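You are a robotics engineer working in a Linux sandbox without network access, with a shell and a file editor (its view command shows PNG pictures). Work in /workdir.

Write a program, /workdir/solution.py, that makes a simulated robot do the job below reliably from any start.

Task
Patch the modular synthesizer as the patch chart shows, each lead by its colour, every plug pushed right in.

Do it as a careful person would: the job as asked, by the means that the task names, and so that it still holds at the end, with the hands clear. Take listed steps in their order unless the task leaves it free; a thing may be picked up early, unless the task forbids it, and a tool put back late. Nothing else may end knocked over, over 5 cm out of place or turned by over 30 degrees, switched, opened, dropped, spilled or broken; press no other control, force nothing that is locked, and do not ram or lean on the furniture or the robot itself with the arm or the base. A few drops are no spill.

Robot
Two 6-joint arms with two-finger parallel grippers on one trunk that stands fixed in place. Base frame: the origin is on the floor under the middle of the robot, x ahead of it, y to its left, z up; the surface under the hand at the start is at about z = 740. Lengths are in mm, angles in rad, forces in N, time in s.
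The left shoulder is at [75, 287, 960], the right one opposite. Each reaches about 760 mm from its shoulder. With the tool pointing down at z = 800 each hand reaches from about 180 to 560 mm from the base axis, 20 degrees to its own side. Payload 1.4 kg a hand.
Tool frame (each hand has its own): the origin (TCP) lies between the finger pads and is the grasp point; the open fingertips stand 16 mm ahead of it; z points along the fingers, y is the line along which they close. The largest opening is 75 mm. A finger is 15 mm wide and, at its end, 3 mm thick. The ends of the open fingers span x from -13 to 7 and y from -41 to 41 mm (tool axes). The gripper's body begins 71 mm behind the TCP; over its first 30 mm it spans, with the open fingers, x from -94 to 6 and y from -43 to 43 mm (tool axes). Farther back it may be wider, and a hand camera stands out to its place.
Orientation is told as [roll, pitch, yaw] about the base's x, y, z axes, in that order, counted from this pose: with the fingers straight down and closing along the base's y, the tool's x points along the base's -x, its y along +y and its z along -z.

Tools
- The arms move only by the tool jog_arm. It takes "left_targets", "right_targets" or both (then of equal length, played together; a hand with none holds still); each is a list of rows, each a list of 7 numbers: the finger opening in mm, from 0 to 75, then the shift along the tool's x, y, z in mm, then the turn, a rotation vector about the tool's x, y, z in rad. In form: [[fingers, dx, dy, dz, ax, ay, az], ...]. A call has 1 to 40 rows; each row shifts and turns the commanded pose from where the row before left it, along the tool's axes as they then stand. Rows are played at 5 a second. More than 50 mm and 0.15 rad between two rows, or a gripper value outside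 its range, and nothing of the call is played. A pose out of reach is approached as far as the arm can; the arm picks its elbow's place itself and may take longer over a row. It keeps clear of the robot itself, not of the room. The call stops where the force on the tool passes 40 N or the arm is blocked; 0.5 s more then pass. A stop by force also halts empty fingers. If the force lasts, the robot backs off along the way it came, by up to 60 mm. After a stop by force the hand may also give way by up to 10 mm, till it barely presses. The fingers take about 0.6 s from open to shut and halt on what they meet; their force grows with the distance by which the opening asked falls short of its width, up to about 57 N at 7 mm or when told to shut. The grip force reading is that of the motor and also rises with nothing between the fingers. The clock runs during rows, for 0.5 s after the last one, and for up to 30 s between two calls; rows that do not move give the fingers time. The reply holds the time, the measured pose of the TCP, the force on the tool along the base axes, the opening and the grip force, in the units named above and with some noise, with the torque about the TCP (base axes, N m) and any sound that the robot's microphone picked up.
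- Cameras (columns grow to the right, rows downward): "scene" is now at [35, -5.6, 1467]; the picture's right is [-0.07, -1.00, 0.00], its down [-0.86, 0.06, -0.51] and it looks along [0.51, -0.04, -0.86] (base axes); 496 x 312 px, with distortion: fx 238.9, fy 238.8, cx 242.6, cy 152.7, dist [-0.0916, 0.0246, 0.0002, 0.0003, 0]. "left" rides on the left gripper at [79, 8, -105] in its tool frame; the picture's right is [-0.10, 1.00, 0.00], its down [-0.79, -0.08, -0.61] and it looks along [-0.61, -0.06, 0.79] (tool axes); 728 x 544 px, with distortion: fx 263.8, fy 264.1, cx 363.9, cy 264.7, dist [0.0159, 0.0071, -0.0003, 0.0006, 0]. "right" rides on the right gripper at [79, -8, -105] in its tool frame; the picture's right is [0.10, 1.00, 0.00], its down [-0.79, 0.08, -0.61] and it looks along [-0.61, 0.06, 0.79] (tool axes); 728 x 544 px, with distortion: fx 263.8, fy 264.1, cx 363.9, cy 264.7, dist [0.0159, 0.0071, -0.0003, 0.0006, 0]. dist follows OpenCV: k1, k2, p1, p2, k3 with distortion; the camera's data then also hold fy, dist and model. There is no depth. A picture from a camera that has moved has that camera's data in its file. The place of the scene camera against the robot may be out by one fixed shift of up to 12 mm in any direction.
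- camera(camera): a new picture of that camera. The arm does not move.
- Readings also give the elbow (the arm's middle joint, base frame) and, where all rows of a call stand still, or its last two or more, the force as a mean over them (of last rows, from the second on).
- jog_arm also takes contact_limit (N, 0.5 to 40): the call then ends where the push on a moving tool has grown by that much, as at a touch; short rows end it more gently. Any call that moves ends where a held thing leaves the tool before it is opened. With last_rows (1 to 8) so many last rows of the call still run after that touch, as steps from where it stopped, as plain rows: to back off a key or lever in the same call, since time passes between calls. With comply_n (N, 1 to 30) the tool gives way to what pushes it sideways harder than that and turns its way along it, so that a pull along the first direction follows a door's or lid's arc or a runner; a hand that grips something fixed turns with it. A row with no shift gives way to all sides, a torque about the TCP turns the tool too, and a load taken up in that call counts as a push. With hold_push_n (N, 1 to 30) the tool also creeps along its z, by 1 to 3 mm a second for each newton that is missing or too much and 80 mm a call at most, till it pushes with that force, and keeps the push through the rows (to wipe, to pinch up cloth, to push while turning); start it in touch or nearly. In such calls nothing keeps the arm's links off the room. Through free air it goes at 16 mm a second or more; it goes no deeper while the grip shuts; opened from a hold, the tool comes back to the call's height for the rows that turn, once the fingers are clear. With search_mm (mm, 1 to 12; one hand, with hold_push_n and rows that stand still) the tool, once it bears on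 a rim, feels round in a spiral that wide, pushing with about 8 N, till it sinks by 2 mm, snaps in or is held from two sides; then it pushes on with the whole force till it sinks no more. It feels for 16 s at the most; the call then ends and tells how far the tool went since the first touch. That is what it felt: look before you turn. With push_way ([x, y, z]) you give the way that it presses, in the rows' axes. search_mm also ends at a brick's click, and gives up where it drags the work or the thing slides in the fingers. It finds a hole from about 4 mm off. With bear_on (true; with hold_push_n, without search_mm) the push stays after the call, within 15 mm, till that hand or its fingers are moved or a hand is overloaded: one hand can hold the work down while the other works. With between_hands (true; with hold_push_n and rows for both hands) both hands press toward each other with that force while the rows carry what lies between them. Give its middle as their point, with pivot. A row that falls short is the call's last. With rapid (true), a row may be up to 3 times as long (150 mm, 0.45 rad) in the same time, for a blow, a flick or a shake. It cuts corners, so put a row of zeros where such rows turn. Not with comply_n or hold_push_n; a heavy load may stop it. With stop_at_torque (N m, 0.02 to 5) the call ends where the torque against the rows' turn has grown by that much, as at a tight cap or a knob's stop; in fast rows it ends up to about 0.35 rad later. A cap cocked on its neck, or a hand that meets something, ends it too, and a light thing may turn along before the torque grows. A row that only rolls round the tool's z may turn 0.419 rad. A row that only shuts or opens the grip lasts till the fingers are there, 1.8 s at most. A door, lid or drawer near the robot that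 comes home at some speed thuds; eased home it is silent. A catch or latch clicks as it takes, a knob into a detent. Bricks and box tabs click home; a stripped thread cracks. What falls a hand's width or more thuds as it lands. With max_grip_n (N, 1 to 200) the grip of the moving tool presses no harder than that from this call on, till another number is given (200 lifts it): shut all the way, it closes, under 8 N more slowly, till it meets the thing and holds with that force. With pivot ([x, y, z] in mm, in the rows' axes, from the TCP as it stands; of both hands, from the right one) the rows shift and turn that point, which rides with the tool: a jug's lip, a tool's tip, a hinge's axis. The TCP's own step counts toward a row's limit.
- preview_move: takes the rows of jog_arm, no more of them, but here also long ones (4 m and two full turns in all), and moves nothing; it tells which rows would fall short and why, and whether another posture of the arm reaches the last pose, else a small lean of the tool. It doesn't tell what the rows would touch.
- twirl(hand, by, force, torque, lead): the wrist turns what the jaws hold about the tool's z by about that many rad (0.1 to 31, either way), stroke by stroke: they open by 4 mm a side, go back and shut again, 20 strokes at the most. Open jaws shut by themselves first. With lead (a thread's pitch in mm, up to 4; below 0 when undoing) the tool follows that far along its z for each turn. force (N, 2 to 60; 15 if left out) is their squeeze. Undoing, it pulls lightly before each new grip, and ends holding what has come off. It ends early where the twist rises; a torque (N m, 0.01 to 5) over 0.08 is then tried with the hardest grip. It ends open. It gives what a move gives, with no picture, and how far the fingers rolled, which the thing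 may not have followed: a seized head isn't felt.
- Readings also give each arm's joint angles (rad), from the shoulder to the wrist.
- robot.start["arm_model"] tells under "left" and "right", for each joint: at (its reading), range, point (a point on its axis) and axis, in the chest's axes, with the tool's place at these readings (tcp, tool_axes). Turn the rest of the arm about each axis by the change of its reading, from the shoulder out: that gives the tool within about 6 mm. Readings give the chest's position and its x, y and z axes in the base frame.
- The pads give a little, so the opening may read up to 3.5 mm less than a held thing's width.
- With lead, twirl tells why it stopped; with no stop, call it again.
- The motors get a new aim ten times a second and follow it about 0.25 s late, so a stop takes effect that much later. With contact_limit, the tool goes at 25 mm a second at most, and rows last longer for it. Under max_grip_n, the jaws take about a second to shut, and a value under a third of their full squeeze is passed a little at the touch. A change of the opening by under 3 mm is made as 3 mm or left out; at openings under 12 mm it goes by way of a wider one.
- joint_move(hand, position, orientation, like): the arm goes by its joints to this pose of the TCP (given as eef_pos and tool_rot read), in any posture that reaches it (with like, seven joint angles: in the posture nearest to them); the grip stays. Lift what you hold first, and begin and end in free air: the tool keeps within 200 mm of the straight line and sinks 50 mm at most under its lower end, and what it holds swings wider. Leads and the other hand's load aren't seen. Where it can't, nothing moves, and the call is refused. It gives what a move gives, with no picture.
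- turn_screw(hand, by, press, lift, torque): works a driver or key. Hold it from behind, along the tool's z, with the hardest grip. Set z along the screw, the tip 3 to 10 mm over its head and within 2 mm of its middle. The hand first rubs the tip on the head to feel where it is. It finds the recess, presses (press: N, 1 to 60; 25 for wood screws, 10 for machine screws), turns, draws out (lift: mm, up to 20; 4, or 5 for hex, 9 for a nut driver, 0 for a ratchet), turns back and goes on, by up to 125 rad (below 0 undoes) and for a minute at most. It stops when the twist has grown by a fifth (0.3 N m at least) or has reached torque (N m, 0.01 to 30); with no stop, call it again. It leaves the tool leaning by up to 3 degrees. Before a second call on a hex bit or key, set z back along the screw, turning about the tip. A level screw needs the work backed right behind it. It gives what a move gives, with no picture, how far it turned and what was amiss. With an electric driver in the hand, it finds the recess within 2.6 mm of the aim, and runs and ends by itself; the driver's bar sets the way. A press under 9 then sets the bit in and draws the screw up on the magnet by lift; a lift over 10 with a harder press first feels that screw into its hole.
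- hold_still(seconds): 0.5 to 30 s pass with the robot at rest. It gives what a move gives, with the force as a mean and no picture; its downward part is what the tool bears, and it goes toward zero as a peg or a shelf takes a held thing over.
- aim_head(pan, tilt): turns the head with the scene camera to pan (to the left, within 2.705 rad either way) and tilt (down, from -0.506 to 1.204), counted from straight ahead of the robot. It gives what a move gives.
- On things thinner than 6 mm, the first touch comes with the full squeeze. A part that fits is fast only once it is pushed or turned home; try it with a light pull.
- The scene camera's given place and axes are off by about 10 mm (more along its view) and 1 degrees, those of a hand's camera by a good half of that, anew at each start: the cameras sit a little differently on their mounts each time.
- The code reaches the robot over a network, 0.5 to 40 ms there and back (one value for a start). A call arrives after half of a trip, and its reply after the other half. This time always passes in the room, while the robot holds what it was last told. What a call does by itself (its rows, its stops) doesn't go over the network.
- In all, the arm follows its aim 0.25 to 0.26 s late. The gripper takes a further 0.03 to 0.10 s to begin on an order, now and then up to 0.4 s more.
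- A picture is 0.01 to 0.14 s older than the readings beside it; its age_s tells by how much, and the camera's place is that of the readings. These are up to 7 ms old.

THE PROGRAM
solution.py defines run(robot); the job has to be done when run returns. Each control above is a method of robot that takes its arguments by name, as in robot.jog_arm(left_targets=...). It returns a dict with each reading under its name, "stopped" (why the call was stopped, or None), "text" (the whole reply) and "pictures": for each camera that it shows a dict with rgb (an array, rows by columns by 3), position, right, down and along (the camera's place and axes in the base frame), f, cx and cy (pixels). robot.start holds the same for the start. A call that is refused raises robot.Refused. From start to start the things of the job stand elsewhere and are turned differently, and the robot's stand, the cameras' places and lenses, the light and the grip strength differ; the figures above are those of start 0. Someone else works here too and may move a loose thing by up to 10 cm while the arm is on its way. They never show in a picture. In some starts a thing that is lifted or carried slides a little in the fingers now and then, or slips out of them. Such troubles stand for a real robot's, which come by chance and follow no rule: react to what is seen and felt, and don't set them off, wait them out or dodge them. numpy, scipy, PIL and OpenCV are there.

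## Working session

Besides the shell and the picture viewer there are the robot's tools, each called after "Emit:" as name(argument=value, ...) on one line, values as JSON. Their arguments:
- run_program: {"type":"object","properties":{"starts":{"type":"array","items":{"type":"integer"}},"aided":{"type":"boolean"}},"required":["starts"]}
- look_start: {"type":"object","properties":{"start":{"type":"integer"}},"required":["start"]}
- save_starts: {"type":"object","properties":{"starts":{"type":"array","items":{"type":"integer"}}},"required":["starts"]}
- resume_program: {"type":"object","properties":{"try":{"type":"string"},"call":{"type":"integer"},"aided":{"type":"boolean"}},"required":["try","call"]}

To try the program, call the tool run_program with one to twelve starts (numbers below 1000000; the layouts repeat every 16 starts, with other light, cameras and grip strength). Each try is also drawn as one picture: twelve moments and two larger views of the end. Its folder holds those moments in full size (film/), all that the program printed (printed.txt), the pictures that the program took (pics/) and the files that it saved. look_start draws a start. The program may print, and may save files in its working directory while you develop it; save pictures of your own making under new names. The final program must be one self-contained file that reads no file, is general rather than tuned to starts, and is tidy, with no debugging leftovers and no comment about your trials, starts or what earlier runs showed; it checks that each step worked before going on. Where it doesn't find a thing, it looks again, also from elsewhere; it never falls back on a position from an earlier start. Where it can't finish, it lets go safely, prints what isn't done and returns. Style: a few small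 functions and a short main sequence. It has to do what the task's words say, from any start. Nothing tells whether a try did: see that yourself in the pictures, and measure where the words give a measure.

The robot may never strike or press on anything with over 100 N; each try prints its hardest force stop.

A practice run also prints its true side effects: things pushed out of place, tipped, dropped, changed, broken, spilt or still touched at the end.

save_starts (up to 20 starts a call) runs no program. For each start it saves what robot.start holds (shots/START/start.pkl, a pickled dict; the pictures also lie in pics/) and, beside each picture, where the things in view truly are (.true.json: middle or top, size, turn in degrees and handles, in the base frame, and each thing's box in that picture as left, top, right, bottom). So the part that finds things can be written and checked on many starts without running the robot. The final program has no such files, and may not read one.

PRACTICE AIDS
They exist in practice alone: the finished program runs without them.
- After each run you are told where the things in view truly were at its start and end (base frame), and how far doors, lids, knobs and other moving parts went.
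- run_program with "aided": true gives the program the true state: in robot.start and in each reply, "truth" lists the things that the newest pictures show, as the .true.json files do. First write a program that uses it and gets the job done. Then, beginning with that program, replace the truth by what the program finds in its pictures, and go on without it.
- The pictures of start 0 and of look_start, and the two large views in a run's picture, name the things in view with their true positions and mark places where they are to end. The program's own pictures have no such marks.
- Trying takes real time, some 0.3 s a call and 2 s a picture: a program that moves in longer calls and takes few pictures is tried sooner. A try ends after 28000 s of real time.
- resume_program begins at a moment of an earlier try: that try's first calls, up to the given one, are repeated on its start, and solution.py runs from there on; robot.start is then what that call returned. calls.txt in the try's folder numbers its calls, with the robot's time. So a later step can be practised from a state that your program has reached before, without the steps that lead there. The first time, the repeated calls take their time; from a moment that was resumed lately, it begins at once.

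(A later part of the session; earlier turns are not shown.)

```bash
cd /workdir; cat src/f_bench.py; sed -n 1,200p src/g_moves.py
```

```text
# ---------------------------------------------------------------- looking around

PROUD = 2    # a plug that seems to stand higher than this is pushed again


def seated(jack):
    return Plug(JACKS[jack] + SLEEVE * UP, -UP)


def standing(sights, jack):
    """By how much the plug in this jack stands proud; None if no sight shows a plug there."""
    plug = seated(jack).refit(sights, (0.1, 1.5, 4, 0.002, 0.03), 0)
    off = plug.middle - seated(jack).middle
    note('standing?', jack, off, plug.scores)
    return off[2] if plug.scores.max() > 0.5 and np.hypot(*off[:2]) < 3.5 and off[2] > -4 else None


class Lost(Exception):
    """The job can't go on."""


class Bench:
    """The two arms, and what is known of the synthesizer and the table."""
    # Views for calibration: y of the target, then turn, slant, distance and roll of the camera.
    CALIBRATION = [(80, 0, 15, 250, -60), (80, 0, 15, 250, 60), (40, 0, 30, 300, 0), (80, 30, 35, 260, 0),
                   (-40, 10, 60, 260, 0), (120, -20, 50, 220, 0)]

    def __init__(self, robot):
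        self.arms = left, right = Arm(robot, 'left'), Arm(robot, 'right')
        self.robot, left.other, right.other = robot, right, left
        self.out = set()        # the arms that aren't parked
        self.home = None        # the panel's first pose in the base frame
        self.plugged = {}       # for each jack that holds a plug, its colour
        self.proud = {}         # and by how much it seems to stand proud
        self.pressed = set()    # the jacks whose plug has had a second push
        self.views = []         # the latest views of the table
        self.misses = []        # where a plug of the present lead couldn't be taken

    def boxes(self, cords=False, also=()):
        """The obstacles, `also` plugs in these jacks; with `cords`, the room that the loops over the panel take up."""
        low, high = ((-20, -50, 0), (120, 50, 100)) if cords else ((-7, -7, 0), (7, 7, 45))
        return FIXTURES + [(JACKS[jack] + low, JACKS[jack] + high) for jack in (*self.plugged, *also)]

    def jacks_of(self, colour):
        return [jack for jack in self.plugged if self.plugged[jack] == colour]

    def done(self, colour):
        return all(self.plugged.get(jack) == colour and self.proud[jack] <= PROUD for jack in CHART[colour])

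    def check(self, views, jacks):
        """Note which of the plugs in these jacks stand proud, and forget those whose jack shows empty."""
        views = [view for view in views if view.placed]
        empty = [tuple(jack) for view in views for jack in hole_centres(view, view.T)[0]]
        sights = [(view, np.max([colour_map(view, colour) for colour in CHART], 0)) for view in views]
        for jack in jacks if views else ():
            proud = standing(sights, jack)
            if proud is not None:
                self.proud[jack] = max(self.proud[jack], proud - 1.5 * (jack in self.pressed))
            elif tuple(JACKS[jack]) in empty:
                note('EMPTY', jack)
                del self.plugged[jack]

    def park(self, arm):
        if arm in self.out:
            arm.gap = 75
            if arm.travel(arm.tool(arm.parked), self.boxes(True), 40, 60):
                self.out.remove(arm)

    def go(self, arm, goal, room=40, pace=60, cords=False, avoid=()):
        """Bring the hand to the goal. The other one makes way, unless it holds a plug."""
        if not arm.other.holds():
            self.park(arm.other)
        self.out.add(arm)
        return arm.travel(goal, [*self.boxes(cords), *avoid], room, pace)

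    def go_both(self, goals):
        """Move both hands at once, or else one after the other. True if they have arrived and still hold their plugs."""
        arrived = (sweep({arm: arm.route(goal, self.boxes(), 30, None) for arm, goal in goals.items()}, 40)
                   or self.arms[0].cramped() and all(self.go(arm, goal, 30, 30) for arm, goal in reversed(goals.items())))
        return arrived and self.both_hold()

    def both_hold(self):
        return all(arm.holds() for arm in self.arms)

    def view(self, arm, target, *how, avoid=(), unlike=()):
        arm.gap = 75
        self.go(arm, arm.viewpoint(np.array(target, float), [*self.boxes(True), *avoid], unlike, *how), cords=True, avoid=avoid)
        return arm.look()

    def calibrate_arm(self, arm):
        """Let the arm learn its errors from views of the panel; those that fail get a second go. True if that worked."""
        left = self.CALIBRATION
        for _ in range(2):
            left = [(y, *how) for y, *how in left if not self.view(arm, (-20, y * arm.side, 0), *how).placed]
        return len(left) <= 2

    def calibrate(self):
        """Find the panel with the head's camera, then with each hand's."""
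        for pan in (0, 0.5, -0.5):
            for arm in self.arms:
                self.park(arm)
                sweep({arm: [arm.parked]}, 60)
            self.robot.aim_head(pan=pan, tilt=0.95)
            picture = self.robot.camera(camera='scene')['pictures']['scene']
            fit, panel = find_panel(View(picture, camera_pose(picture)))
            if fit > 0.6:
                for arm in self.arms:
                    arm.given_panel, arm.errors, arm.cov = panel, np.zeros(16), Arm.DOUBT
                if all(map(self.calibrate_arm, self.arms)):
                    return
        raise Lost("the synthesizer's panel can't be found")

    def check_panel(self):
        """See that the panel is where it is expected, or else find it anew."""
        if not any(self.survey(-90, y).placed for y in (0, -80, 80)):
            self.calibrate()

    def slid(self, points):
        """Where the points are in the frame that the panel had at first."""
        return apply(inv(self.home) @ self.arms[0].panel(), points)

    def site(self):
        """The place in front of the synthesizer that both hands reach best, and the way to the robot's left."""
        places, shoulders = grid((-150, -240), range(-160, 161, 10), [0]), np.array([arm.shoulder() for arm in self.arms]) * [1, 1, 0]
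        reach = np.linalg.norm(places[:, None] - shoulders, axis=2)
        return places[np.argmin(np.square(reach - 440).sum(1))], unit(shoulders[0] - shoulders[1])

    def nearest(self, place, bias=0):
        """The arm on this place's side; one that is out counts as nearer by `bias`."""
        aside = apply(self.arms[0].panel(), np.array(place, float))[1]
        return max(self.arms, key=lambda arm: arm.side * aside + bias * (arm in self.out))

    def survey(self, x, y, turn=0, slant=30, far=310, unlike=()):
        view = self.view(self.nearest((x, y, 0), 240 * (x < 60)), (x, y, TABLE / 2), turn, slant, far, unlike=unlike)
        self.views = self.views[-3:] + [view]
        return view

    def loose(self, sights):
        """The plugs that the sights show on the table or on the synthesizer; those that were missed twice come last."""
        def allowed(points):
            return self.slid(points)[..., 0] < np.where(points[..., 2] < TABLE + 15, 195, 80)

        return sorted(find_plugs(sights, (-340, -440, TABLE + RADIUS), (240, 340, 40), allowed, 0.45), key=self.given_up)

    def given_up(self, plug):
        return sum(np.linalg.norm(plug.middle - miss) < 15 for miss in self.misses) >= 2

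    def search(self, colour):
        """Look at place after place till loose plugs of this colour show well, also at a second look. Gives them,
        the sights of them and True; or else the best of the doubtful plugs, its sights and False."""
        places = [(-150, 0), (-110, -220), (-130, 210), (130, -60), (60, -260), (110, 180), (-20, 0), (-250, -100), (-250, 130)]
        doubtful = []
        for place in sorted(places, key=lambda place: colour != 'blue' or place != (130, -60)):
            sights = sights_of([self.survey(*place)], colour)
            plugs = self.loose(sights)
            note('found', *plugs)
            for first in plugs[:1]:
                sights += sights_of([self.survey(*first.middle[:2], 25, 20, 240, self.views[-1:])], colour)
                plugs = [plug for plug in self.loose(sights) if plug.scores[-1] > 0.55 and plug.score() > 0.65 and not self.given_up(plug)]
                note('again', *plugs)
                if plugs:
                    return plugs, sights, True
                doubtful.append(([first], sights, False))
        return max(doubtful, key=lambda found: len(lying_cord(*found[0], found[1])), default=([], [], False))

    def clutter(self, points):
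        """How much lies on the table at these points, from 0 to 1."""
        amounts = np.zeros(points.shape[:-1])
        for view in self.views:
            odd = np.linalg.norm((view.tint - np.float32([0.27, -0.4])) / np.float32([0.25, 0.4]), axis=-1) > 1
            seen = view.read(view.layers((2 * np.float32(odd) - 1) * view.free), points)
            amounts = np.where(seen != 0, seen, amounts)
        return (amounts + 1) / 2


# ---------------------------------------------------------------- choosing poses

PITCH = 60    # degrees between the fingers and a plug that is held for plugging in
READY = Plug(HOLD, np.array([np.sin(np.radians(PITCH)), 0, np.cos(np.radians(PITCH))]))
HANG = np.array([60, 0, 430])    # where a hand lets a lead hang, from the place that both hands reach best

# Grasps as pitch, roll about the plug and skew against it: for a plug on the table, for any other, for plugging in.
FROM_ABOVE = grid(range(40, 141, 5), range(-18, 19, 6), grid((0, 180), range(-36, 37, 12)).sum(1))
FROM_ANYWHERE = grid(range(45, 136, 15), range(-180, 180, 15), grid((0, 180), (-24, 0, 24)).sum(1))
FOR_PLUGGING = grid([PITCH, PITCH + 6], range(-180, 180, 6), [0])


def hand_axes(held):
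    """In the tool's frame: the way the fingers point across the held plug, the way they close, the plug's axis."""
    ahead = unit(UP - held.axis[2] * held.axis)
    return ahead, np.cross(held.axis, ahead), held.axis


def overhang(held):
    """How far the fingertips reach along the held plug beyond its sleeve's middle."""
    return ([6, 0, 16] - held.middle) @ held.axis


def misfit(held):
    """How far a grip is from the best one for plugging in; above 1 it won't do."""
    pitch, depth = np.degrees(np.arctan2(held.axis[0], held.axis[2])), (HOLD - held.middle) @ hand_axes(held)[0]
    return max(abs(pitch - 58) / 11, abs(depth - 4) / 7, abs(overhang(held) - 6) / 9)


def backed(T, mm):
    return T @ pose(np.eye(3), -mm * UP)


def grasp_pose(plug, pitch, roll=0, skew=0):
    turn = euler('ZXY', np.radians(roll), np.radians(skew), -np.radians(pitch))
    return pose(plug_frame(plug.axis) @ turn, plug.along(-BEHIND), HOLD)


def rate_grasps(bench, arm, plug, angles, others):
    """The cost and the strain of these grasps, with the other arm at these joint angles."""
    pitch, roll, skew = angles.T
    poses, around = grasp_pose(plug, pitch, roll, skew), (28, bench.boxes(plug.middle[2] > 60), others)
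    cost = 15 * np.sin(np.radians(skew)) ** 2 + np.abs(pitch - 90) / 25 + 3 * (skew > 90) + 20 * max(0.8 - plug.score(), 0)
    cost += np.square(arm.solve(poses)[:, 4:] - [np.pi / 2, 0]) @ [4, 0.4]
    if plug.lies():
        beside = plug.along(np.arange(-16, 9, 4))[:, None] + np.outer([-15, -12, -9, 9, 12, 15], plug_frame(plug.axis)[:, 1])
        cost += (roll / 9) ** 2 + 20 * bench.clutter(beside).mean() - 7 * ((pitch == PITCH) & (skew == 0) & (not bench.misses))
    strain = arm.strain(poses, *around)
    strain[strain < 30] += arm.strain(backed(poses[strain < 30], 45), *around) / 2
    return cost + strain, strain


def choose_grasp(bench, plugs):
    """The strain, the arm, the plug and the angles of the best grasp of a loose plug."""
    options = []
    for arm, plug in itertools.product(bench.arms, plugs):
        angles = FROM_ABOVE if plug.lies() else FROM_ANYWHERE
        cost, strain = rate_grasps(bench, arm, plug, angles, None)
        options.append((cost.min() + (arm not in bench.out), strain[cost.argmin()], arm, plug, angles[cost.argmin()]))
    return min(options, key=lambda option: option[0])[1:]


def cord_room(poses, cord):
    """How far a hanging cord stays from the backs of the open fingers at these poses. It may hang deeper between them."""
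    x, y, z = np.moveaxis(apply(inv(poses), cord), -1, 0)
    depths, backs = np.array(FINGER)[::-1, :2].T
    back = np.where(np.abs(y) < 30, np.interp(z, depths, backs), np.interp(z, depths[[1, -1]], backs[[1, -1]]))
    return np.maximum(back - x, np.abs(y) - 75).min(-1)


def choose_offer(bench, arm, plug, cord):
    """The cost of the best grasp of the other hand's hanging plug, that hand's pose for it (None: as it is), and its angles."""
    upper, options = arm.other, []
    in_the_way = np.maximum(16 - cord_room(grasp_pose(plug, *FOR_PLUGGING.T), cord[4:]), 0) ** 2 / 12 + (FOR_PLUGGING[:, 0] > PITCH)
    for turn in (None, 0, 25, -25, 50, -50, 80, -80):
        move = np.eye(4) if turn is None else pose(rot(np.radians(turn) * UP), bench.site()[0] + HANG - (30, 0, 280), plug.middle)
        offer = move @ upper.tool()
        cost = rate_grasps(bench, arm, plug.moved(move), FOR_PLUGGING, upper.solve(offer))[0] + in_the_way
        extra = 0 if turn is None else 5 + upper.strain(offer[None], 10, FIXTURES)[0]
        options.append((cost.min() + extra, None if turn is None else offer, FOR_PLUGGING[cost.argmin()]))
    note('offers', np.array([option[0] for option in options]), cord_room(grasp_pose(plug, *min(options, key=lambda o: o[0])[2]), cord[4:]))
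    return min(options, key=lambda option: option[0])


def seating(arm, held, jack, boxes):
    """The best tool pose that stands the held plug's tip on the jack, and its strain."""
    ahead, across, axis = hand_axes(held)
    headings = np.radians(np.arange(-120, 121, 6))
    poses = pose(euler('Z', headings) @ [ahead, -across, -axis], JACKS[jack], held.along(PIN))
    elbow, _, wrist = arm.solve(poses)[:, 2:5].T
    strain = arm.strain(shifted(poses, (SLEEVE - PIN) * UP), 22, boxes)
    strain += 12 * np.clip(0.9 - elbow, 0, 0.4) + 5 * (wrist - np.pi / 2) ** 2 + 2 * headings ** 4
    return poses[np.argmin(strain)], strain.min()


def choose_jacks(bench, colour):
    """The hands with their jacks, in the order of plugging in. A hand that reaches neither jack gets a spare one."""
    options = []
    for (first, second), (jack, mate) in itertools.product(itertools.permutations(bench.arms), itertools.permutations(CHART[colour])):
        begin = seating(first, READY, jack, bench.boxes())[1]
        for other in set(range(len(JACKS))) - {jack, *bench.plugged}:
            cost = begin + 12 * (first.side * (JACKS[jack][1] - JACKS[other][1]) < 0)
            if other != mate:
                cost += 12 + max(np.linalg.norm(JACKS[other] - JACKS[jack]) - 170, 0) + 3 * (JACKS[other][0] > -20)
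            options.append((cost, first, jack, second, other))
    best = (np.inf,)
    for cost, first, jack, second, other in sorted(options, key=lambda option: option[0]):
        if cost < best[0]:
            cost += seating(second, READY, other, bench.boxes(also=[jack]))[1]
            best = min(best, (cost, (first, jack), (second, other)), key=lambda option: option[0])
    note('plan', best[0], [(arm.hand, jack) for arm, jack in best[1:]])
    return best[1:]


def way_in(arm, goal):
    """A pose in front of the goal from which the hand passes under the loops."""
    ahead = unit(goal[:3, 2] * [1, 1, 0])
    poses = shifted(goal, np.outer([-120, -95, -70, -40], ahead) + np.outer([35, 45, 55, 60], UP))
    return poses[np.argmax(np.minimum(np.minimum(arm.slack(poses), arm.room(poses) / 100 - 0.1), 0))]


def waiting(bench, arm, goal):
    """A pose beside the other hand's goal, clear of that hand but near enough to leave the lead slack."""
    offsets = grid(range(-160, 41, 20), range(-180, 181, 20), (70, 110))
    offsets = offsets[(np.linalg.norm(offsets, axis=1) < 205) & (arm.side * offsets @ bench.site()[1] > 50)]
    places = apply(goal, HOLD) + offsets
    poses = pose(leaning(arm.outward(places), PITCH), places, HOLD)
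    room = np.minimum(*(arm.room(poses, arm.other.solve(T)) for T in (goal, way_in(arm.other, goal))))
    return poses[np.argmin(arm.strain(poses, 10, bench.boxes(True)) - np.minimum(room, 50) / 2 + offsets[:, 0] / 40)]


# ---------------------------------------------------------------- getting a lead into the hands

def let_go(arm, gap=30, back=70):
    arm.grip(gap)
    arm.nudge(backed(arm.tool(), back), 12)


def close_on(arm, plug, goal, widths=(8.7, 12)):
    """Bring the open fingers round the plug, a little deeper than the goal, and shut them. True if they then read
    within these widths; else they let go."""
    goal = shifted(goal, (1.5 if plug.lies() else 4.5) * unit(goal[:3, 2] - goal[:3, 2] @ plug.axis * plug.axis))
    arm.nudge(backed(goal, 26), 10)
    arm.settle(backed(goal, 20), HOLD, (2, 2, 3))
    arm.nudge(goal, 4)
    if plug.middle[2] > 0:
        arm.settle(goal, HOLD, (2.5, 2.5, 2.5))
    held = plug.moved(inv(arm.tool()))
    if arm.grip(18, 10) and arm.width() < 21:
        arm.grip(0)
    note('down', held, 'gap', arm.width())
    arm.held = Plug(held.middle * [1, 0, 1], unit(held.axis * [1, 0, 1]))
    if not arm.holds(widths):
        let_go(arm, 32)
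    return arm.holds(widths)


def pick(bench, arm, plug, angles, colour, sights, cord=()):
    """Look at the plug from close by and grip it, keeping off the boxes round its cord if it hangs. True if the fingers have it."""
    note('grasp', arm.hand, plug, angles)
    arm.gap = 75 if cord else 60
    if not bench.go(arm, backed(grasp_pose(plug, *angles), 45), 30, 50, bool(cord), cord):
        return False
    sights = [(view, 0.3 * colours) for view, colours in sights] + sights_of([arm.look()], colour)
    seen = plug_near(plug.middle, sights)
    note('close', seen)
    dev_plug(arm, seen, colour)
    options = grasp_pose(seen, *(angles + grid([0], range(-180, 180, 3), [0])).T)
    goal = options[np.argmax((options * grasp_pose(plug, *angles))[:, :3, :3].sum((1, 2)))]
    if seen.scores[-1] < 0.45 or seen.axis @ plug.axis < 0.85 or arm.slack(goal) < -0.08 or arm.room(goal, arm.other.joints) < -5:
        return False
    arm.gap = 75 if cord else 24 + 20 * abs(np.sin(np.radians(angles[2]))) if seen.lies() else 31
    return close_on(arm, seen, goal)


def pick_cord(bench, stretches):
    """Grip one of these stretches of cord. The hand, or None."""
    if stretches:
        strain, arm, stretch, angles = choose_grasp(bench, stretches)
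        note('cord', arm.hand, stretch, angles, strain)
        goal, arm.gap = grasp_pose(stretch, *angles), 30
        if strain < 20 and bench.go(arm, backed(goal, 45), 30, 50) and close_on(arm, stretch, goal, CORD):
            return arm
    return None


def shove(bench, y, way):
    """Slide the synthesizer some 25 mm at this y, toward the robot (way -1) or away from it (1), with shut fingers."""
    spot, along = np.array([-way * 96.0, y, -26]), np.array([way, 0, 0])
    arm = bench.nearest(spot)
    poses = pose(leaning(*grid(arm.outward(spot) + np.arange(-30, 31, 10), range(15, 56, 5)).T), spot, HOLD)
    start = poses[np.argmin(arm.strain(poses, 0, bench.boxes()) + 5 * np.abs(poses[:, :2, 2] - [0.5 + 0.25 * way, 0]).sum(1))]
    arm.gap = 0
    if bench.go(arm, shifted(start, 45 * UP), 30, 50, True) and arm.nudge(start, 8):
        newtons, pulse, gone = 4, np.r_[0.25, 0.5, 0.75, [1] * 4, 0.6, 0.3, 0], 0
        for _ in range(16):
            arm.press(np.array([shifted(start, (gone + 8) * along)] * len(pulse)), HOLD, np.outer(newtons * pulse, along))
            gone, before = (arm.at() - spot) @ along, gone
```

```bash
cd /workdir; sed -n 201,555p src/g_moves.py
```

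```text
            note('shoved', newtons, arm.at() - spot)
            newtons += 2 * (gone < before + 3)
            if gone > 42 or newtons > 22 or arm.at()[2] > -6:
                break
        arm.nudge(pose(start[:3, :3], arm.at() - 12 * along + 40 * UP, HOLD), 10)
    if not bench.view(arm, (0, y / 3, 0), 0, 30, 300).placed:
        bench.check_panel()
    note('slid', bench.slid(grid([0], (-170, 0, 170), [0]))[:, 0])


def set_straight(bench):
    """Slide the synthesizer back if it has got out of its place."""
    ends = grid([0], (-180, 180), [0])
    for _ in range(5):
        off = bench.slid(ends)[:, 0]
        if abs(off.mean()) > 32:
            shove(bench, ends[np.argmax(np.abs(off)), 1], -np.sign(off.mean()))


def pick_loose(bench, colour):
    """Grip a plug of the loose lead, making room for that behind the synthesizer if need be. A lead whose plugs lie too
    badly is gripped by its cord, to be laid down afresh. The hand, or None."""
    for _ in range(6):
        plugs, sights, sure = bench.search(colour)
        if not sure:
            bench.misses += [plug.middle for plug in plugs]
            return pick_cord(bench, [stretch for plug in plugs for stretch in lying_cord(plug, sights)])
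        strain, arm, plug, angles = choose_grasp(bench, plugs)
        note('strain', strain)
        if strain < 8 or plug.middle[0] < 66 or bench.slid(np.zeros(3))[0] < -45:
            if strain < 60 and pick(bench, arm, plug, angles, colour, sights):
                return arm
            bench.misses.append(plug.middle)
            return None
        shove(bench, 180 * arm.side, -1)
    return None


def hoist(bench, arm):
    """Raise the gripped plug till its lead hangs free. True if it does. A lead that lies by a corner of the synthesizer
    may be caught round the foot there; it comes out when drawn straight up, with the case lifting a little."""
    spot = arm.at()[:2]
    corner = np.sign(spot) * (68, 195)
    spot = corner + (20, 0) if np.linalg.norm(spot - corner) < 160 else np.clip(spot, (-180, -300), (80, 300))
    arm.nudge(shifted(arm.tool(), 50 * UP), 12)
    if not (arm.holds(ANYTHING) and bench.go(arm, arm.aloft(np.r_[spot, 130]), 30, 30)):
        return False
    for height in (330, 375, 420):
        arm.nudge(arm.aloft(np.r_[spot, height]), 14)
        if arm.holds(ANYTHING) and arm.at()[2] > height - 20:
            return True
    return False


def around(points, half):
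    return [(point - half, point + half) for point in points]


def find_hanging(bench, arm, colour):
    """The plug that hangs from the other hand, once it has stopped swinging, or else None; and the sights of it."""
    upper, sights = arm.other.held.moved(arm.other.tool()), []
    spot = expected = upper.middle - upper.axis * (45, 45, 0) - 280 * UP
    bench.robot.hold_still(seconds=8)
    for turn, enough in ((35, 1), (-5, 0.62), (15, 0.5), (35, 0.35)):
        avoid = around([*np.linspace(expected, upper.middle, 5), spot], 40)
        sights += sights_of([bench.view(arm, spot, turn, 60, 240, avoid=avoid, unlike=[view for view, _ in sights[-2:]])], colour)
        plugs = find_plugs(sights, expected - (130, 130, 70), expected + 130, lambda points: points[..., 2] > 0, 0.3)
        note('hanging', *plugs)
        if plugs and plugs[0].score() > enough:
            return plugs[0], sights
        spot = plugs[0].middle if plugs else expected
    return None, []


def take_hanging(bench, arm, colour):
    """Grip the plug that hangs from the other hand, ready for plugging in. True if the fingers have it.
    Where it hangs badly, the other hand offers it another way round."""
    upper, site = arm.other, bench.site()[0]
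    offer, misses, unseen = upper.aloft(site + HANG, UP), 0, 0
    for attempt in range(10):
        if offer is not None:
            bench.go(upper, offer, 30, 25)
        if not upper.holds() or unseen == 4:
            break
        plug, sights = find_hanging(bench, arm, colour)
        unseen += plug is None
        cord = plug and trace_cord(plug, sights, upper.at())
        cost, offer, angles = choose_offer(bench, arm, plug, cord) if plug else (np.inf, None, None)
        if cost > 15 + 2 * attempt:
            misses = 2
        elif offer is None:
            if pick(bench, arm, plug, angles, colour, sights, around([*cord[::2], *np.linspace(cord[-1], upper.at(), 6)], 10)):
                return True
            misses += 1
        if misses == 2:
            offer, misses = upper.aloft(site + HANG, rot(2.4 * attempt * UP) @ [1, 0, 0]), 0
    return False


def spread(bench):
    """Bring the hands side by side in front of the synthesizer, turned toward each other; the lower one goes first."""
    site, left = bench.site()
    ahead = np.degrees(np.arctan2(-left[0], left[1]))
    arrived = set()
    for arm in 3 * sorted(bench.arms, key=lambda arm: arm.at()[2]):
        goal = pose(leaning(ahead - 55 * arm.side, 45), site + 80 * arm.side * left + 190 * UP, HOLD)
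        if arm not in arrived and bench.both_hold() and bench.go(arm, goal, 30, 40):
            arrived.add(arm)
    return len(arrived) == 2 and bench.both_hold()


def swap(bench, arm):
    """The other hand goes up, and this one lets its plug hang from it, with the cord drawn straight."""
    site, left = bench.site()
    top, chord = arm.other.aloft(site + HANG, UP), 160 * arm.side * left - 245 * UP
    if spread(bench) and bench.go_both({arm.other: top, arm: arm.aloft(site + HANG + chord, unit(chord), arm.other.solve(top))}):
        note('release', arm.tool()[:3, :3] @ arm.held.axis @ unit(chord))
        let_go(arm, 60)


def lay_down(bench):
    """Put what the hands hold on the table, with the fingers pointing down so that no loop of cord stays on them."""
    for arm in sorted(bench.arms, key=lambda arm: arm.at()[2]):
        if arm.holds(ANYTHING):
            if not arm.other.holds():
                place = np.array([-150, np.clip(arm.at()[1], -150, 150), TABLE + 28])
                bench.go(arm, pose(leaning(arm.outward(place), 15), place, HOLD), 25, 30)
            let_go(arm, 24, 100)
            bench.park(arm)


# ---------------------------------------------------------------- plugging in

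# Strokes of the pin in search of the hole: how far to the side, and from where to where along the camera's line of sight.
STROKES = [(0, -7, 10), (1.1, -9, 12), (-1.1, -9, 12), (0, 2, 20), (2.4, -10, 13), (-2.4, -10, 13), (0, -18, 0),
           (3.8, -10, 13), (-3.8, -10, 13)]


def measure_held(arm, colour):
    """The held plug in the tool's frame, by how the hand's camera sees it against the panel."""
    view = arm.look()
    expected = arm.held.moved(view.T @ inv(arm.mount()))
    seen = expected.refit(sights_of([view], colour), (0.05, 1.5, 4, 0.002, 0.06), 0)
    dev_plug(arm, seen, colour)
    return seen.moved(inv(arm.tool()))


def find_hole(arm, goal, tip, start, end):
    """Set the pin down at `start` from the goal and draw it lightly to `end`. True if the hole has caught it."""
    arm.settle(shifted(goal, start + 6 * UP), tip, (1, 1, 3))
    arm.nudge(shifted(goal, start - UP), 2.5)
    arm.press(shifted(goal, [start - UP] * 3), tip, np.outer([2, 4, 4], -UP))
    trail, way, drift = [arm.at(tip)], unit(end - start), 0
    for stretch in np.linspace(start, end, 16)[1:].reshape(5, 3, 3):
        drift += 0.6 * (trail[-1] - apply(goal, tip) - start) @ np.cross(UP, way)
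        arm.press(shifted(goal, stretch - UP - drift * np.cross(UP, way)), tip, 3 * way - 4 * UP)
        trail.append(arm.at(tip))
        sunk = max(point[2] for point in trail) - trail[-1][2]
        if sunk > 1.5 or sunk > 0.7 and len(trail) > 2 and (trail[-1] - trail[-2]) @ way < 1:
            dev_trail(goal, tip, trail)
            return True
    dev_trail(goal, tip, trail)
    return (trail[-1] - trail[-2]) @ way < 1.4


def push_home(arm, goal, tip, lean=0):
    """Push the plug down, rocking it so that it doesn't jam, and farther to the side of `lean`. True if it has snapped in."""
    ahead = unit(goal[:3, 2] * [1, 1, 0])
    newtons = np.r_[7, 10, np.linspace(12, 23, 16), 19, 15, 11, 7, 3, 1]
    rows = np.arange(len(newtons))
    pitch, roll = lean + (0.06 + abs(lean) / 2) * np.sin(rows * np.pi / 3), 0.035 * np.sin(rows * np.pi / 4.5)
    turns = rot((np.outer(pitch, np.cross(ahead, UP)) + np.outer(roll, ahead)) * (rows <= 18)[:, None]) @ goal[:3, :3]
    place = arm.at(tip)
    depths = np.linspace(0, place[2] - seated(0).along(PIN)[2], 9)[np.minimum(rows, 8)]
    arm.press(pose(turns, place - np.outer(depths, UP), tip), tip, np.outer(newtons, -UP))
    note('push', dev_rel(arm, goal, tip), lean * 57.3)
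    return arm.snapped


def seat(arm, goal, tip):
    """Push the plug home from where the hole has caught it. Whether it has snapped in; None if it isn't even in the hole.
    A plug that jams has probably turned in the fingers, to the side that made it miss its expected place."""
    caught = arm.at(tip)
    for lean in np.sign((caught - apply(goal, tip))[:2] @ goal[:2, 2]) * np.array([0, 0.09, 0.16, -0.07]):
        if push_home(arm, goal, tip, lean):
            return True
        if arm.at(tip)[2] > -3.5 or np.linalg.norm((arm.at(tip) - caught)[:2]) > 5:
            return None
    return False if arm.at(tip)[2] < -5.5 else None


def withdraw(bench, arm, jack):
    """Let go of the plug in the jack, look at it and back away."""
    way_out = way_in(arm, shifted(arm.tool(), 25 * UP))
    let_go(arm, 22)
    bench.check([arm.look()], [jack])
    arm.nudge(way_out, 20)


def insert(bench, arm, colour, jack):
    """Plug the held plug into the jack and let go of it. True if it then stands there."""
    goal = seating(arm, arm.held, jack, bench.boxes())[0]
    arrived = bench.go(arm, shifted(goal, 20 * UP), 12, 20)
    for side, start, end in STROKES:
        if not (arrived and arm.holds()):
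            break
        held = measure_held(arm, colour)
        (goal, strain), tip = seating(arm, held, jack, bench.boxes()), held.along(PIN)
        note('held', held, 'strain', strain)
        if strain > 25:
            break
        ahead, across, _ = hand_axes(held) @ goal[:3, :3].T
        if find_hole(arm, goal, tip, side * across + start * ahead, side * across + end * ahead):
            snapped = seat(arm, goal, tip)
            if snapped is not None:
                bench.plugged[jack], bench.proud[jack] = colour, 0 if snapped and overhang(held) < 10.5 else 3
                withdraw(bench, arm, jack)
                return jack in bench.plugged
        arm.nudge(pose(goal[:3, :3], apply(goal, tip) + 20 * UP, tip), 8)
    arm.nudge(way_in(arm, goal), 15)
    return False


def plug_in(bench, colour):
    """Plug in both ends of the lead that the hands hold."""
    (first, jack), (second, mate) = choose_jacks(bench, colour)
    goal = seating(first, first.held, jack, bench.boxes())[0]
    if (bench.go_both({first: way_in(first, goal), second: waiting(bench, second, goal)})
            and insert(bench, first, colour, jack) and second.holds()):
        mark(bench, 'second', colour)
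        bench.go(second, way_in(second, seating(second, second.held, mate, bench.boxes())[0]), 20, 30)
        insert(bench, second, colour, mate)


def take_standing(bench, jack, next_jack=None):
    """Grip the plug that stands in the jack, with a hand that reaches the next one too. The hand, or None."""
    boxes = [box for box in bench.boxes() if distance(JACKS[jack] + 20 * UP, [box]) > 0]
    arm = min(bench.arms, key=lambda arm: sum(seating(arm, READY, j, boxes)[1] for j in {jack, next_jack} - {None}))
    goal = shifted(seating(arm, READY, jack, boxes)[0], (SLEEVE - PIN + bench.proud[jack] + BEHIND) * UP)
    arm.gap = 24
    if bench.go(arm, way_in(arm, goal), 30, 50, True) and arm.nudge(backed(goal, 45), 15):
        arm.look()
        if close_on(arm, Plug(seated(jack).along(-bench.proud[jack]), -UP), goal):
            return arm
    return None


def press_home(bench, jack):
    """Grip a plug that may stand proud and push it right in."""
    arm = take_standing(bench, jack)
    if arm:
        push_home(arm, arm.tool(), arm.held.along(PIN))
        bench.proud[jack] = 0
        bench.pressed.add(jack)
        withdraw(bench, arm, jack)


def pull_out(bench, arm, jack):
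    """Draw the gripped plug out of its jack. True if it has come out."""
    start, tip = arm.tool(), arm.held.along(PIN)
    for newtons in (4, 7, 10, 13, 16):
        rocking = rot(np.outer(0.04 * np.sin(np.arange(10) * np.pi / 2.25), start[:3, 1])) @ start[:3, :3]
        arm.press(pose(rocking, apply(start, tip) + 10 * UP, tip), tip, np.outer(newtons * np.r_[0.3, 0.6, [1] * 5, 0.6, 0.3, 0], UP))
        note('pull', newtons, arm.at(tip) - JACKS[jack])
        if arm.at(tip)[2] > -5:
            del bench.plugged[jack]
            return arm.nudge(shifted(start, 40 * UP), 8) and arm.holds()
    return False


def plug_held(bench, colour):
    """Get the other end of the lead that one hand holds, too, regrip till both grips will do, and plug it in."""
    for _ in range(5):
        free = [arm for arm in bench.arms if not arm.holds()]
        if len(free) == 1 and (bench.jacks_of(colour) or not take_hanging(bench, free[0], colour)) or len(free) == 2:
            return
        mark(bench, 'plug_in', colour)
        if bench.both_hold() and all(misfit(arm.held) < 1 for arm in bench.arms) and spread(bench):
            plug_in(bench, colour)
        if bench.both_hold():
            swap(bench, max(bench.arms, key=lambda arm: misfit(arm.held)))


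def plug_lead(bench, colour):
    """Take the lead from the table, or out of the one jack that it is in, and plug in both of its ends."""
    jacks = bench.jacks_of(colour)
    arm = take_standing(bench, jacks[0]) if jacks else pick_loose(bench, colour)
    if arm and (not jacks or pull_out(bench, arm, jacks[0])) and hoist(bench, arm):
        bench.misses.clear()
        mark(bench, 'held', colour)
        plug_held(bench, colour)


def move_plug(bench, colour, spare, jack):
    arm = take_standing(bench, spare, jack)
    if arm and pull_out(bench, arm, spare) and not insert(bench, arm, colour, jack) and arm.holds():
        insert(bench, arm, colour, spare)


# ---------------------------------------------------------------- the job

def patch(bench, colour):
    """One go at getting the lead of this colour right into its jacks."""
    mark(bench, 'patch', colour)
    has, needs = set(bench.jacks_of(colour)), set(CHART[colour])
    if (needs - has) & set(bench.plugged):
        return
    bench.check_panel()
    if len(has) < 2:
        plug_lead(bench, colour)
    elif has != needs:
        move_plug(bench, colour, *has - needs, *needs - has)
    lay_down(bench)
    for jack in needs & set(bench.jacks_of(colour)):
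        if bench.proud[jack] > PROUD:
            press_home(bench, jack)
    set_straight(bench)


def inspect(bench):
    """Look at each plug in the panel from two sides."""
    mark(bench, 'inspect')
    bench.check_panel()
    for y in (120, 0, -120):
        arm, views = bench.nearest((-20, y, 0), 100), []
        for turn in (0, 45):
            views.append(bench.view(arm, (-20, y, 10), turn, 60, 220, unlike=views))
        bench.check(views, [jack for jack in bench.plugged if abs(JACKS[jack][1] - y) <= 60])


def patch_all(bench):
    for _ in range(3):
        for colour in CHART:
            for _ in range(6):
                if not bench.done(colour):
                    patch(bench, colour)
        inspect(bench)
        if all(map(bench.done, CHART)):
            break


def run(robot):
    bench = Bench(robot)
    try:
        bench.calibrate()
        bench.home = bench.arms[0].panel()
        patch_all(bench)
    except (Lost, robot.Refused) as why:
        print('Giving up:', why)
        lay_down(bench)
    for arm in 2 * bench.arms:
        bench.park(arm)
    mark(bench, 'end', bench.plugged)
    for colour in CHART:
        print(f'The {colour} lead is', 'plugged in.' if bench.done(colour) else 'NOT plugged in as the chart shows.')
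```

```bash
cd /workdir; cat dev/s.py | head -80; ls runs | tail -5; ls runs/048_start94 | head -20; cat dev/x2.py; cat dev/dbg.py
```

```text
# compact story of runs: s.py 032 [starts]
import sys,re,glob
for d in ([f'/workdir/runs/{sys.argv[1]}_start{s}' for s in sys.argv[2:]] or sorted(glob.glob(f'/workdir/runs/{sys.argv[1]}_start*'))):
    print(d.split('/')[-1],end=''); last=None
    for l in open(d+'/notes.txt'):
        m=re.match(r'\[(\d+) (\d+)s\] *(.*)',l)
        if not m: continue
        c,t,x=m.groups(); o=''
        sc=lambda: '/'.join(re.findall(r'\[([^\[\]]*)\]\)',x)[0].split()[-2:]) if 'P(' in x else '-'
        if x.startswith('===== patch'): o=f'\n {c} {x.split()[2]}:'
        elif x.startswith('===== end'): o=f'\n {c} end {t}s '+str(len(re.findall(':',x)))
        elif x.startswith('===== inspect'): o=f'\n {c} inspect'
        elif x.startswith('====='): o=f'<{c}{"I" if "plug_in" in x else "H" if "held" in x else "II"}>'
        elif x.startswith('found') and 'P(' not in x: o='f-'
        elif x.startswith('again') and 'P(' not in x: o='a-'
        elif x.startswith('hanging'): o='h'+sc()
        elif x.startswith('offers'): v=[float(t) for t in re.sub(r'[\[\]]',' ',x).split()[1:]]; d=v.pop(); o='o%.0f'%v[0]+('>%.0f'%min(v) if min(v)<v[0] else '')+('d%.0f'%d if d<10 else '')
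        elif x.startswith('stereo'): o='m'+sc()+(':'+x.split()[-1] if float(x.split()[-1])>.8 else '')
        elif x.startswith('strain') and float(x.split()[1])>5: o='s%.0f'%float(x.split()[1])
        elif x.startswith('grasp'): a=[float(v) for v in x[x.rindex('[')+1:-1].split()]; o=x.split()[1][0].upper()+('' if a[0]==60 and a[2]==0 else '+' if a[0]==66 else '(%d,%d,%d)'%tuple(a))
        elif x.startswith('close'): o='c'+sc().split('/')[-1]
        elif x.startswith('down'): o='g' if 9<float(x.split()[-1])<10 else 'G'+x.split()[-1]
        elif x.startswith('STOP'): o='STOP:'+('arm' if 'other arm' in x else 'body' if 'body' in x else 'force' if 'force' in x else 'blocked' if 'blocked' in x else 'left' if 'left the tool' in x else 'joint' if 'joint' in x else 'reach')+f'@{c}'
        elif 'heard' in x: o='!'+x.split('heard: ')[1][:-2].replace('snap','')
        elif x.startswith('release'): o='sw'
        elif x.startswith('trail'): o='t%d'%x.count('[')
        elif x.startswith('push'): o='p%.0f'%-float(x.split(']')[0].split()[-1])
        elif x.startswith('standing'): z=float(x.split(']')[0].split()[-1]); q=max(map(float,x.split('[')[-1].strip(']').split())); o='st' if abs(z)<1.2 and q>.55 else f'st{x.split()[1]}:{z}/{q}'
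        elif x.startswith('held') and float(x.split()[-1])>5: o='hs%.0f'%float(x.split()[-1])
        elif x.startswith('slid'): o='slid'+x[5:].replace(' ',',').replace(',,',',')
        elif x.startswith(('FLIP','REFUSED','EMPTY','pull','NOTE')): o=x.split()[0] if x[0]!='N' else x[5:]
        elif 'SLID' in x: o='SLID'
        if o: print(' '+o,end='')
    print()
048_start31
048_start57
048_start59
048_start78
048_start94
calls.txt
film
film.png
log.pkl
notes.txt
pics
printed.txt
solution.py
states.pkl

_job = run
def run(robot):
    job = open('/workdir/dev/job.txt').read().split()
    if job == ['all']: return _job(robot)
    bench = Bench(robot)
    if job[0] == 'new': bench.calibrate(); bench.home = bench.arms[0].panel()
    else:
        what = restore(bench, job[0], int(job[1]))
        if what[0] in ('plug_in', 'held'):
            plug_held(bench, what[1]); lay_down(bench)
    for colour in job[2:] or [*CHART, 'inspect']:
        if colour == 'inspect': inspect(bench); continue
        if colour == 'stop': break
        for _ in range(3):
            if not bench.done(colour):
                patch(bench, colour)
    mark(bench, 'end', bench.plugged)
    for arm in bench.arms:
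        bench.park(arm)


# ================= dev only
import pickle, time, sys, os
np.set_printoptions(precision=1, suppress=True, linewidth=170)
LOG, TRUTH, CALLS, STATES = [], {}, [0], {}
def show(x):
    if isinstance(x, Plug): return f'P({x.middle} {np.round(x.axis * 100).astype(int)} {np.round(x.scores * 100).astype(int)})'.replace('  ', ' ')
    return f'{x:.1f}' if isinstance(x, float) else str(x)
OUT = open('notes.txt', 'w')
def note(*a): print(f'[{CALLS[0]} {TRUTH.get("t", 0):.0f}s]', *map(show, a), file=OUT, flush=True)
def mark(bench, *what):
    note('=====', *what[:4])
    STATES[CALLS[0]] = dict(what=what, plugged=dict(bench.plugged), home=bench.home, proud=dict(bench.proud), out=[a.hand for a in bench.out],
        arms=[{k: (v.middle, v.axis) if isinstance(v, Plug) else v for k, v in a.__dict__.items() if k not in ('robot', 'linkage', 'other')} for a in bench.arms])
    for a in STATES[CALLS[0]]['arms']: a['reply'] = {k: v for k, v in a['reply'].items() if k != 'pictures'}
def restore(bench, run, call):
    st = pickle.load(open(f'/workdir/runs/{run}/states.pkl', 'rb'))[call]
    bench.plugged = st['plugged']; bench.home = st['home']; bench.proud = st.get('proud', {}); bench.out = {a for a in bench.arms if a.hand in st['out']}; CALLS[0] = call
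    for a, d in zip(bench.arms, st['arms']): a.__dict__.update(d); a.held = a.held and Plug(*a.held)
    return st['what']
def dev_plug(arm, seen, colour):
    L = [t for t in TRUTH.get('now', []) if t['name'] == colour + ' plug']
    if not L: return
    c = [apply(inv(TRUTH.get('S', arm.panel())), np.array(t['centre'], float)) + [0, 0, 0] - 2.5 * seen.axis for t in L]; i = int(np.argmin([np.linalg.norm(x - seen.middle) for x in c]))
    a = arm.panel()[:3, :3] @ seen.axis
    note('      true', c[i] - seen.middle, 'tilt', L[i]['tilt'], 'est', round(np.degrees(np.arccos(-a[2]))))
def dev_truth(arm, colour=''):
    out = []
    for t in TRUTH.get('now', []):
        c = apply(inv(arm.panel()), np.array(t['centre'])).round().astype(int).tolist()
        if t['name'].startswith(colour) and t['name'].endswith(' plug') and (colour or c[2] > 20): out.append(f"{t['name'][0]}{c}y{t['yaw'] + 90:.0f}t{t['tilt']}")
        if t['name'].startswith('modular'): out.append(f"S{c}y{t['yaw'] + 90:.0f}t{t['tilt']}")
    return ' '.join(out).replace(', ', ' ')
def dev_look(arm): arm.look(); note('   truth', dev_truth(arm))
def dev_scene(bench, arm, colour=''):
    bench.robot.camera(camera='scene'); note('   scene', arm.at(HOLD), np.array(arm.reply[arm.hand + '_wrist_force']), dev_truth(arm, colour))
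def dev_trail(goal, tip, trail):
    f = unit(goal[:3, 2] * [1, 1, 0]); note('  trail', *[np.array([f, np.cross(UP, f), UP]) @ (p - apply(goal, tip)) for p in trail])
def dev_rel(arm, goal, tip):
    f = unit(goal[:3, 2] * [1, 1, 0]); return np.array([f, np.cross(UP, f), UP]) @ (arm.at(tip) - apply(goal, tip))
class Spy:
    def __init__(s, robot): s.r = robot; s.start = robot.start; s.Refused = robot.Refused
    def __getattr__(s, name):
        def call(**k):
            try: r = getattr(s.r, name)(**k)
            except s.Refused as e: note('NOTE refused:' + name, str(e)[:150]); raise
            CALLS[0] += 1; TRUTH['last'] = r
            if 'time_s' in r: TRUTH['t'] = r['time_s']
            if r.get('truth'):
                TRUTH['now'] = r['truth']
                for t in r['truth']:
                    if t['name'].startswith('modular'): TRUTH['S'] = pose(rot(np.radians(t['yaw'] + 90) * UP), np.array(t['centre']) + [0, 0, 20.])
            return r
        return call
_look, _play, _init = Arm.look, play, Arm.__init__
def init(self, robot, hand):
    if 'pictures' not in robot.start or hand not in robot.start['pictures']:
        robot.start = pickle.load(open('/workdir/shots/0/start.pkl', 'rb'))
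    _init(self, robot, hand)
def look(self, *a, **k):
    v = _look(self, *a, **k); r = TRUTH['last']; p = r['pictures'][self.hand]
    LOG.append(dict(hand=self.hand, pic={k: x for k, x in p.items() if k != 'rgb'}, jpg=cv2.imencode('.png', p['rgb'])[1], T=v.T, placed=v.placed, joints=self.joints, errors=self.errors, call=CALLS[0],
                    tool=self.tool(), mount=self.mount(), panel=self.panel(), given_mount=self.given_mount, given_panel=self.given_panel, blocks=apply(self.tool(), gripper_blocks(self.width())), truth=r.get('truth'), gap=self.width()))
    note(f'  look#{len(LOG) - 1} {self.hand[0]}', tuple(int(x) for x in v.fit), *((v.off * np.repeat([57.3, 1], 3), round(v.chi)) if hasattr(v, 'off') else ()), ('SLID' if v.slid else '') if v.placed else 'UNPLACED')
    return v
def play(paths, **k):
    self = next(iter(paths)); self.why = ''; ok = _play(paths, **k)
    text = self.why or self.reply['text']
    if not ok: note('  STOP', [a.hand[0] for a in paths], [l[:130] for l in text.split('\n') if 'reach' in l or 'stopped' in l], *[(a.joints * 100).round().astype(int) for a in sorted((self, self.other), key=lambda a: a.hand)])
    if 'heard' in text: note('  ', [l for l in text.split('\n') if 'heard' in l])
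    return ok
Arm.look, Arm.__init__ = look, init
_run = run
def run(robot):
    t0 = time.time()
    try: _run(Spy(robot))
    except Exception:
        import traceback; print(''.join(l for l in traceback.format_exc().splitlines(True) if '^' not in l)[-900:])
    finally:
        pickle.dump(LOG, open('log.pkl', 'wb')); pickle.dump(STATES, open('states.pkl', 'wb')); print('real s', round(time.time() - t0), 'cpu', round(time.process_time()))
```

```bash
cd /workdir; python3 dev/s.py 048 19 22 57 78 | cut -c1-330
```

```text
048_start19 
 29 red: f- R(95,0,0) c70 g <48H> SLID h- h76/68 o4 L c85 g <62I> sw h- h83/43 h46/86 o3 R c87 g <86I> t3 ! p13 st <102II> t4 ! p14 st 
 119 yellow: L c89 g <138H> h- h75/77 o3 R+ c80 g <155I> t4 ! p14 st <171II> t3 ! p14 st 
 189 blue: f- a- R(110,0,-12) c48 G20.0 
 212 blue: f- f- a- f- a- f- f- f- f- 
 239 blue: f- f- a- f- a- f- f- f- f- 
 267 blue: f- f- a- f- a- f- f- f- f- 
 295 blue: f- f- a- f- a- f- f- f- f- 
 323 blue: f- f- a- f- a- f- f- f- f- 
 351 pink: R(90,0,0) c69 g <369H> h- h83/83 o2 L c90 g <383I> sw h- h84/67 o5 R c92 g <404I> t3 ! p15 st <420II> t4 ! p14 st 
 436 green: L c93 g <454H> h- h79/70 o3 R c85 g <468I> t5 ! p16 st <485II> t4 ! p14 st 
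 503 inspect st st st st8:1.3/0.7 st st st st 
 518 blue: f- f- a- f- R(105,0,0) c51 G0.0 
 546 blue: f- R(110,0,0) c64 g <565H> h- h76/66 o5 L+ c84 g <578I> sw h- h67/45 h33/54 o11 R c79 g <603I> t4 ! p15 st4:0.5/0.4 <621II> t4 ! p13 st 
 638 blue: g pull !pop pull hs9 t6 hs10 t4 ! p15 st11:0.4/0.5 
 680 inspect st st st st st8:1.9/0.6 st st st st st st 
 696 end 2050s 10
048_start22 
 29 red: f- R(90,0,0) c77 g <48H> SLID h- h53/57 h-1/62 o11 L c6 h- h51/58 h56/42 o10 L c94 g <74I> sw h- h56/40 h28/89 h85/52 o12 R c86 g <100I> t2 ! p14 st <115II> t5 STOP:blocked@133 p8 ! p15 SLID st g p1 st 
 153 yellow: f- L c93 g <174H> h- h84/79 o2 R c86 g <191I> t4 ! p14 st <207II> t3 ! p14 st 
 224 blue: s13 SLID slid[-91.8,-49.5,-7.2] R(125,12,-36) c50 g <266H> h- h78/56 h53/89 o2 L c87 g <282I> sw h- h52/54 h53/79 o12 R+ c79 g <306I> t4 ! p14 st <325II> t4 ! p14 st SLID slid[-74.3,-40.2,-6.,] SLID slid[-50.6,-27.4,-4.2] 
 374 pink: f- a- f- f- f- f- R c25 
 400 pink: f- a- f- f- f- f- R(90,0,0) c41 
 426 pink: f- a- f- f- f- f- a- a- a- G2.0 <470H> 
 474 pink: s9 R c85 g <493H> h- h56/80 h84/80 o16>10 h- h54/86 h87/75 o11 L+ c75 g <522I> t3 ! p14 st7:0.3/0.5 <538II> t4 ! p14 st 
 556 green: L(95,-6,0) c74 g <576H> h- h50/79 h74/70 o9 R c86 g <591I> sw h- h56/56 h41/66 o11 L c86 g <613I> t5 ! p14 st <632II> t4 ! p14 st 
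 648 inspect st st5:1.4/0.4 st st st8:1.4/0.4 st st st st14:-0.3/0.3 st st 
 664 end 2187s 10
048_start57 
 29 red: a- R c88 g <52H> h- h79/83 o2 L+ c79 G32.9 h- h84/85 o2 L+ c91 g <82I> sw h- h67/63 o82>13 h- h52/73 h73/76 o4 R c80 g <113I> t4 ! p14 st <131II> t4 ! p15 st 
 148 yellow: L c92 g <167H> h- h- h35/63 h56/32 o9 R c67 g <187I> t6 t6 ! p16 st <217II> t3 ! p14 st 
 233 blue: s81 SLID slid[-45.5,-26.9,-8.2] s18 SLID slid[-103.3,-56.6,-10.,] R(135,6,-12) c56 g <300H> h- h59/72 h78/84 o2 L c87 g <316I> sw h- h59/44 h32/86 o9 R c75 g <341I> t6 t6 ! p15 st <373II> t5 ! p15 st SLID slid[-75.5,-41.3,-7.1] SLID slid[-57.1,-31.7,-6.3] 
 423 pink: f- R c83 g <442H> h- h90/87 o1 L c82 g <457I> t4 ! p15 st <475II> t6 t6 t6 p8 ! p16 st 
 518 green: L c95 g <537H> h- h74/74 o2 R c70 g <552I> t3 ! p14 st <569II> t5 ! p15 st SLID slid[-40.1,-22.2,-4.2] 
 602 inspect st st st st st8:0.7/0.4 st st st st st10:-1.3/0.4 st 
 619 end 1881s 10
048_start78 
 29 red: a- L(95,6,-12) c69 g 
 58 red: L(95,0,0) c74 g <76H> h- h83/81 o1 R c92 g <89I> sw h- SLID h- h34/75 h54/50 o10 L+ c91 g <114I> t6 p7 ! p14 st <135II> t5 ! p14 st 
 153 red: g !pop pull hs5 t6 hs5 t5 ! p16 st 
 194 yellow: f- f- L c85 g <216H> h- h82/91 o2 R+ c81 g <232I> sw h- h56/64 h63/78 o9 L+ c85 g <255I> t3 ! p14 st <272II> t4 ! p14 st g p0 st 
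 304 yellow: g pull !pop pull t6 t4 ! p15 st 
 344 blue: L(75,0,-12) c77 
 353 blue: L(75,0,-12) c77 
 362 blue: L(75,12,-12) c73 g <380H> h- h85/89 o1 R c92 g <394I> sw h- h59/60 h52/85 o8 L c56 g <418I> t4 STOP:force@435 ! p14 st <439II> t6 ! p14 st10:-1.2/0.8 
 458 blue: g pull !pop pull t4 ! p16 st 
 488 pink: a- f- R(90,6,0) c70 g <513H> h- h85/74 o3 L c58 g <527I> sw h- h73/77 o3 R c91 g <551I> t4 ! p15 st <569II> t5 p12 ! p15 st 
 588 pink: g pull !pop pull t4 ! p14 st14:0.2/0.5 
 618 green: f- f- SLID L(110,0,0) c62 g <639H> SLID h- h50/51 h51/44 o8 R c91 g <656I> sw h- h60/45 h43/76 o10 L c90 g <679I> t4 ! p14 st <697II> t5 p12 ! p14 st G10.3 STOP:blocked@733 p0 st 
 738 inspect st st st1:-0.4/0.3 st st8:1.0/0.5 st st st st st12:1.3/0.7 st 
 754 end 2292s 10
```

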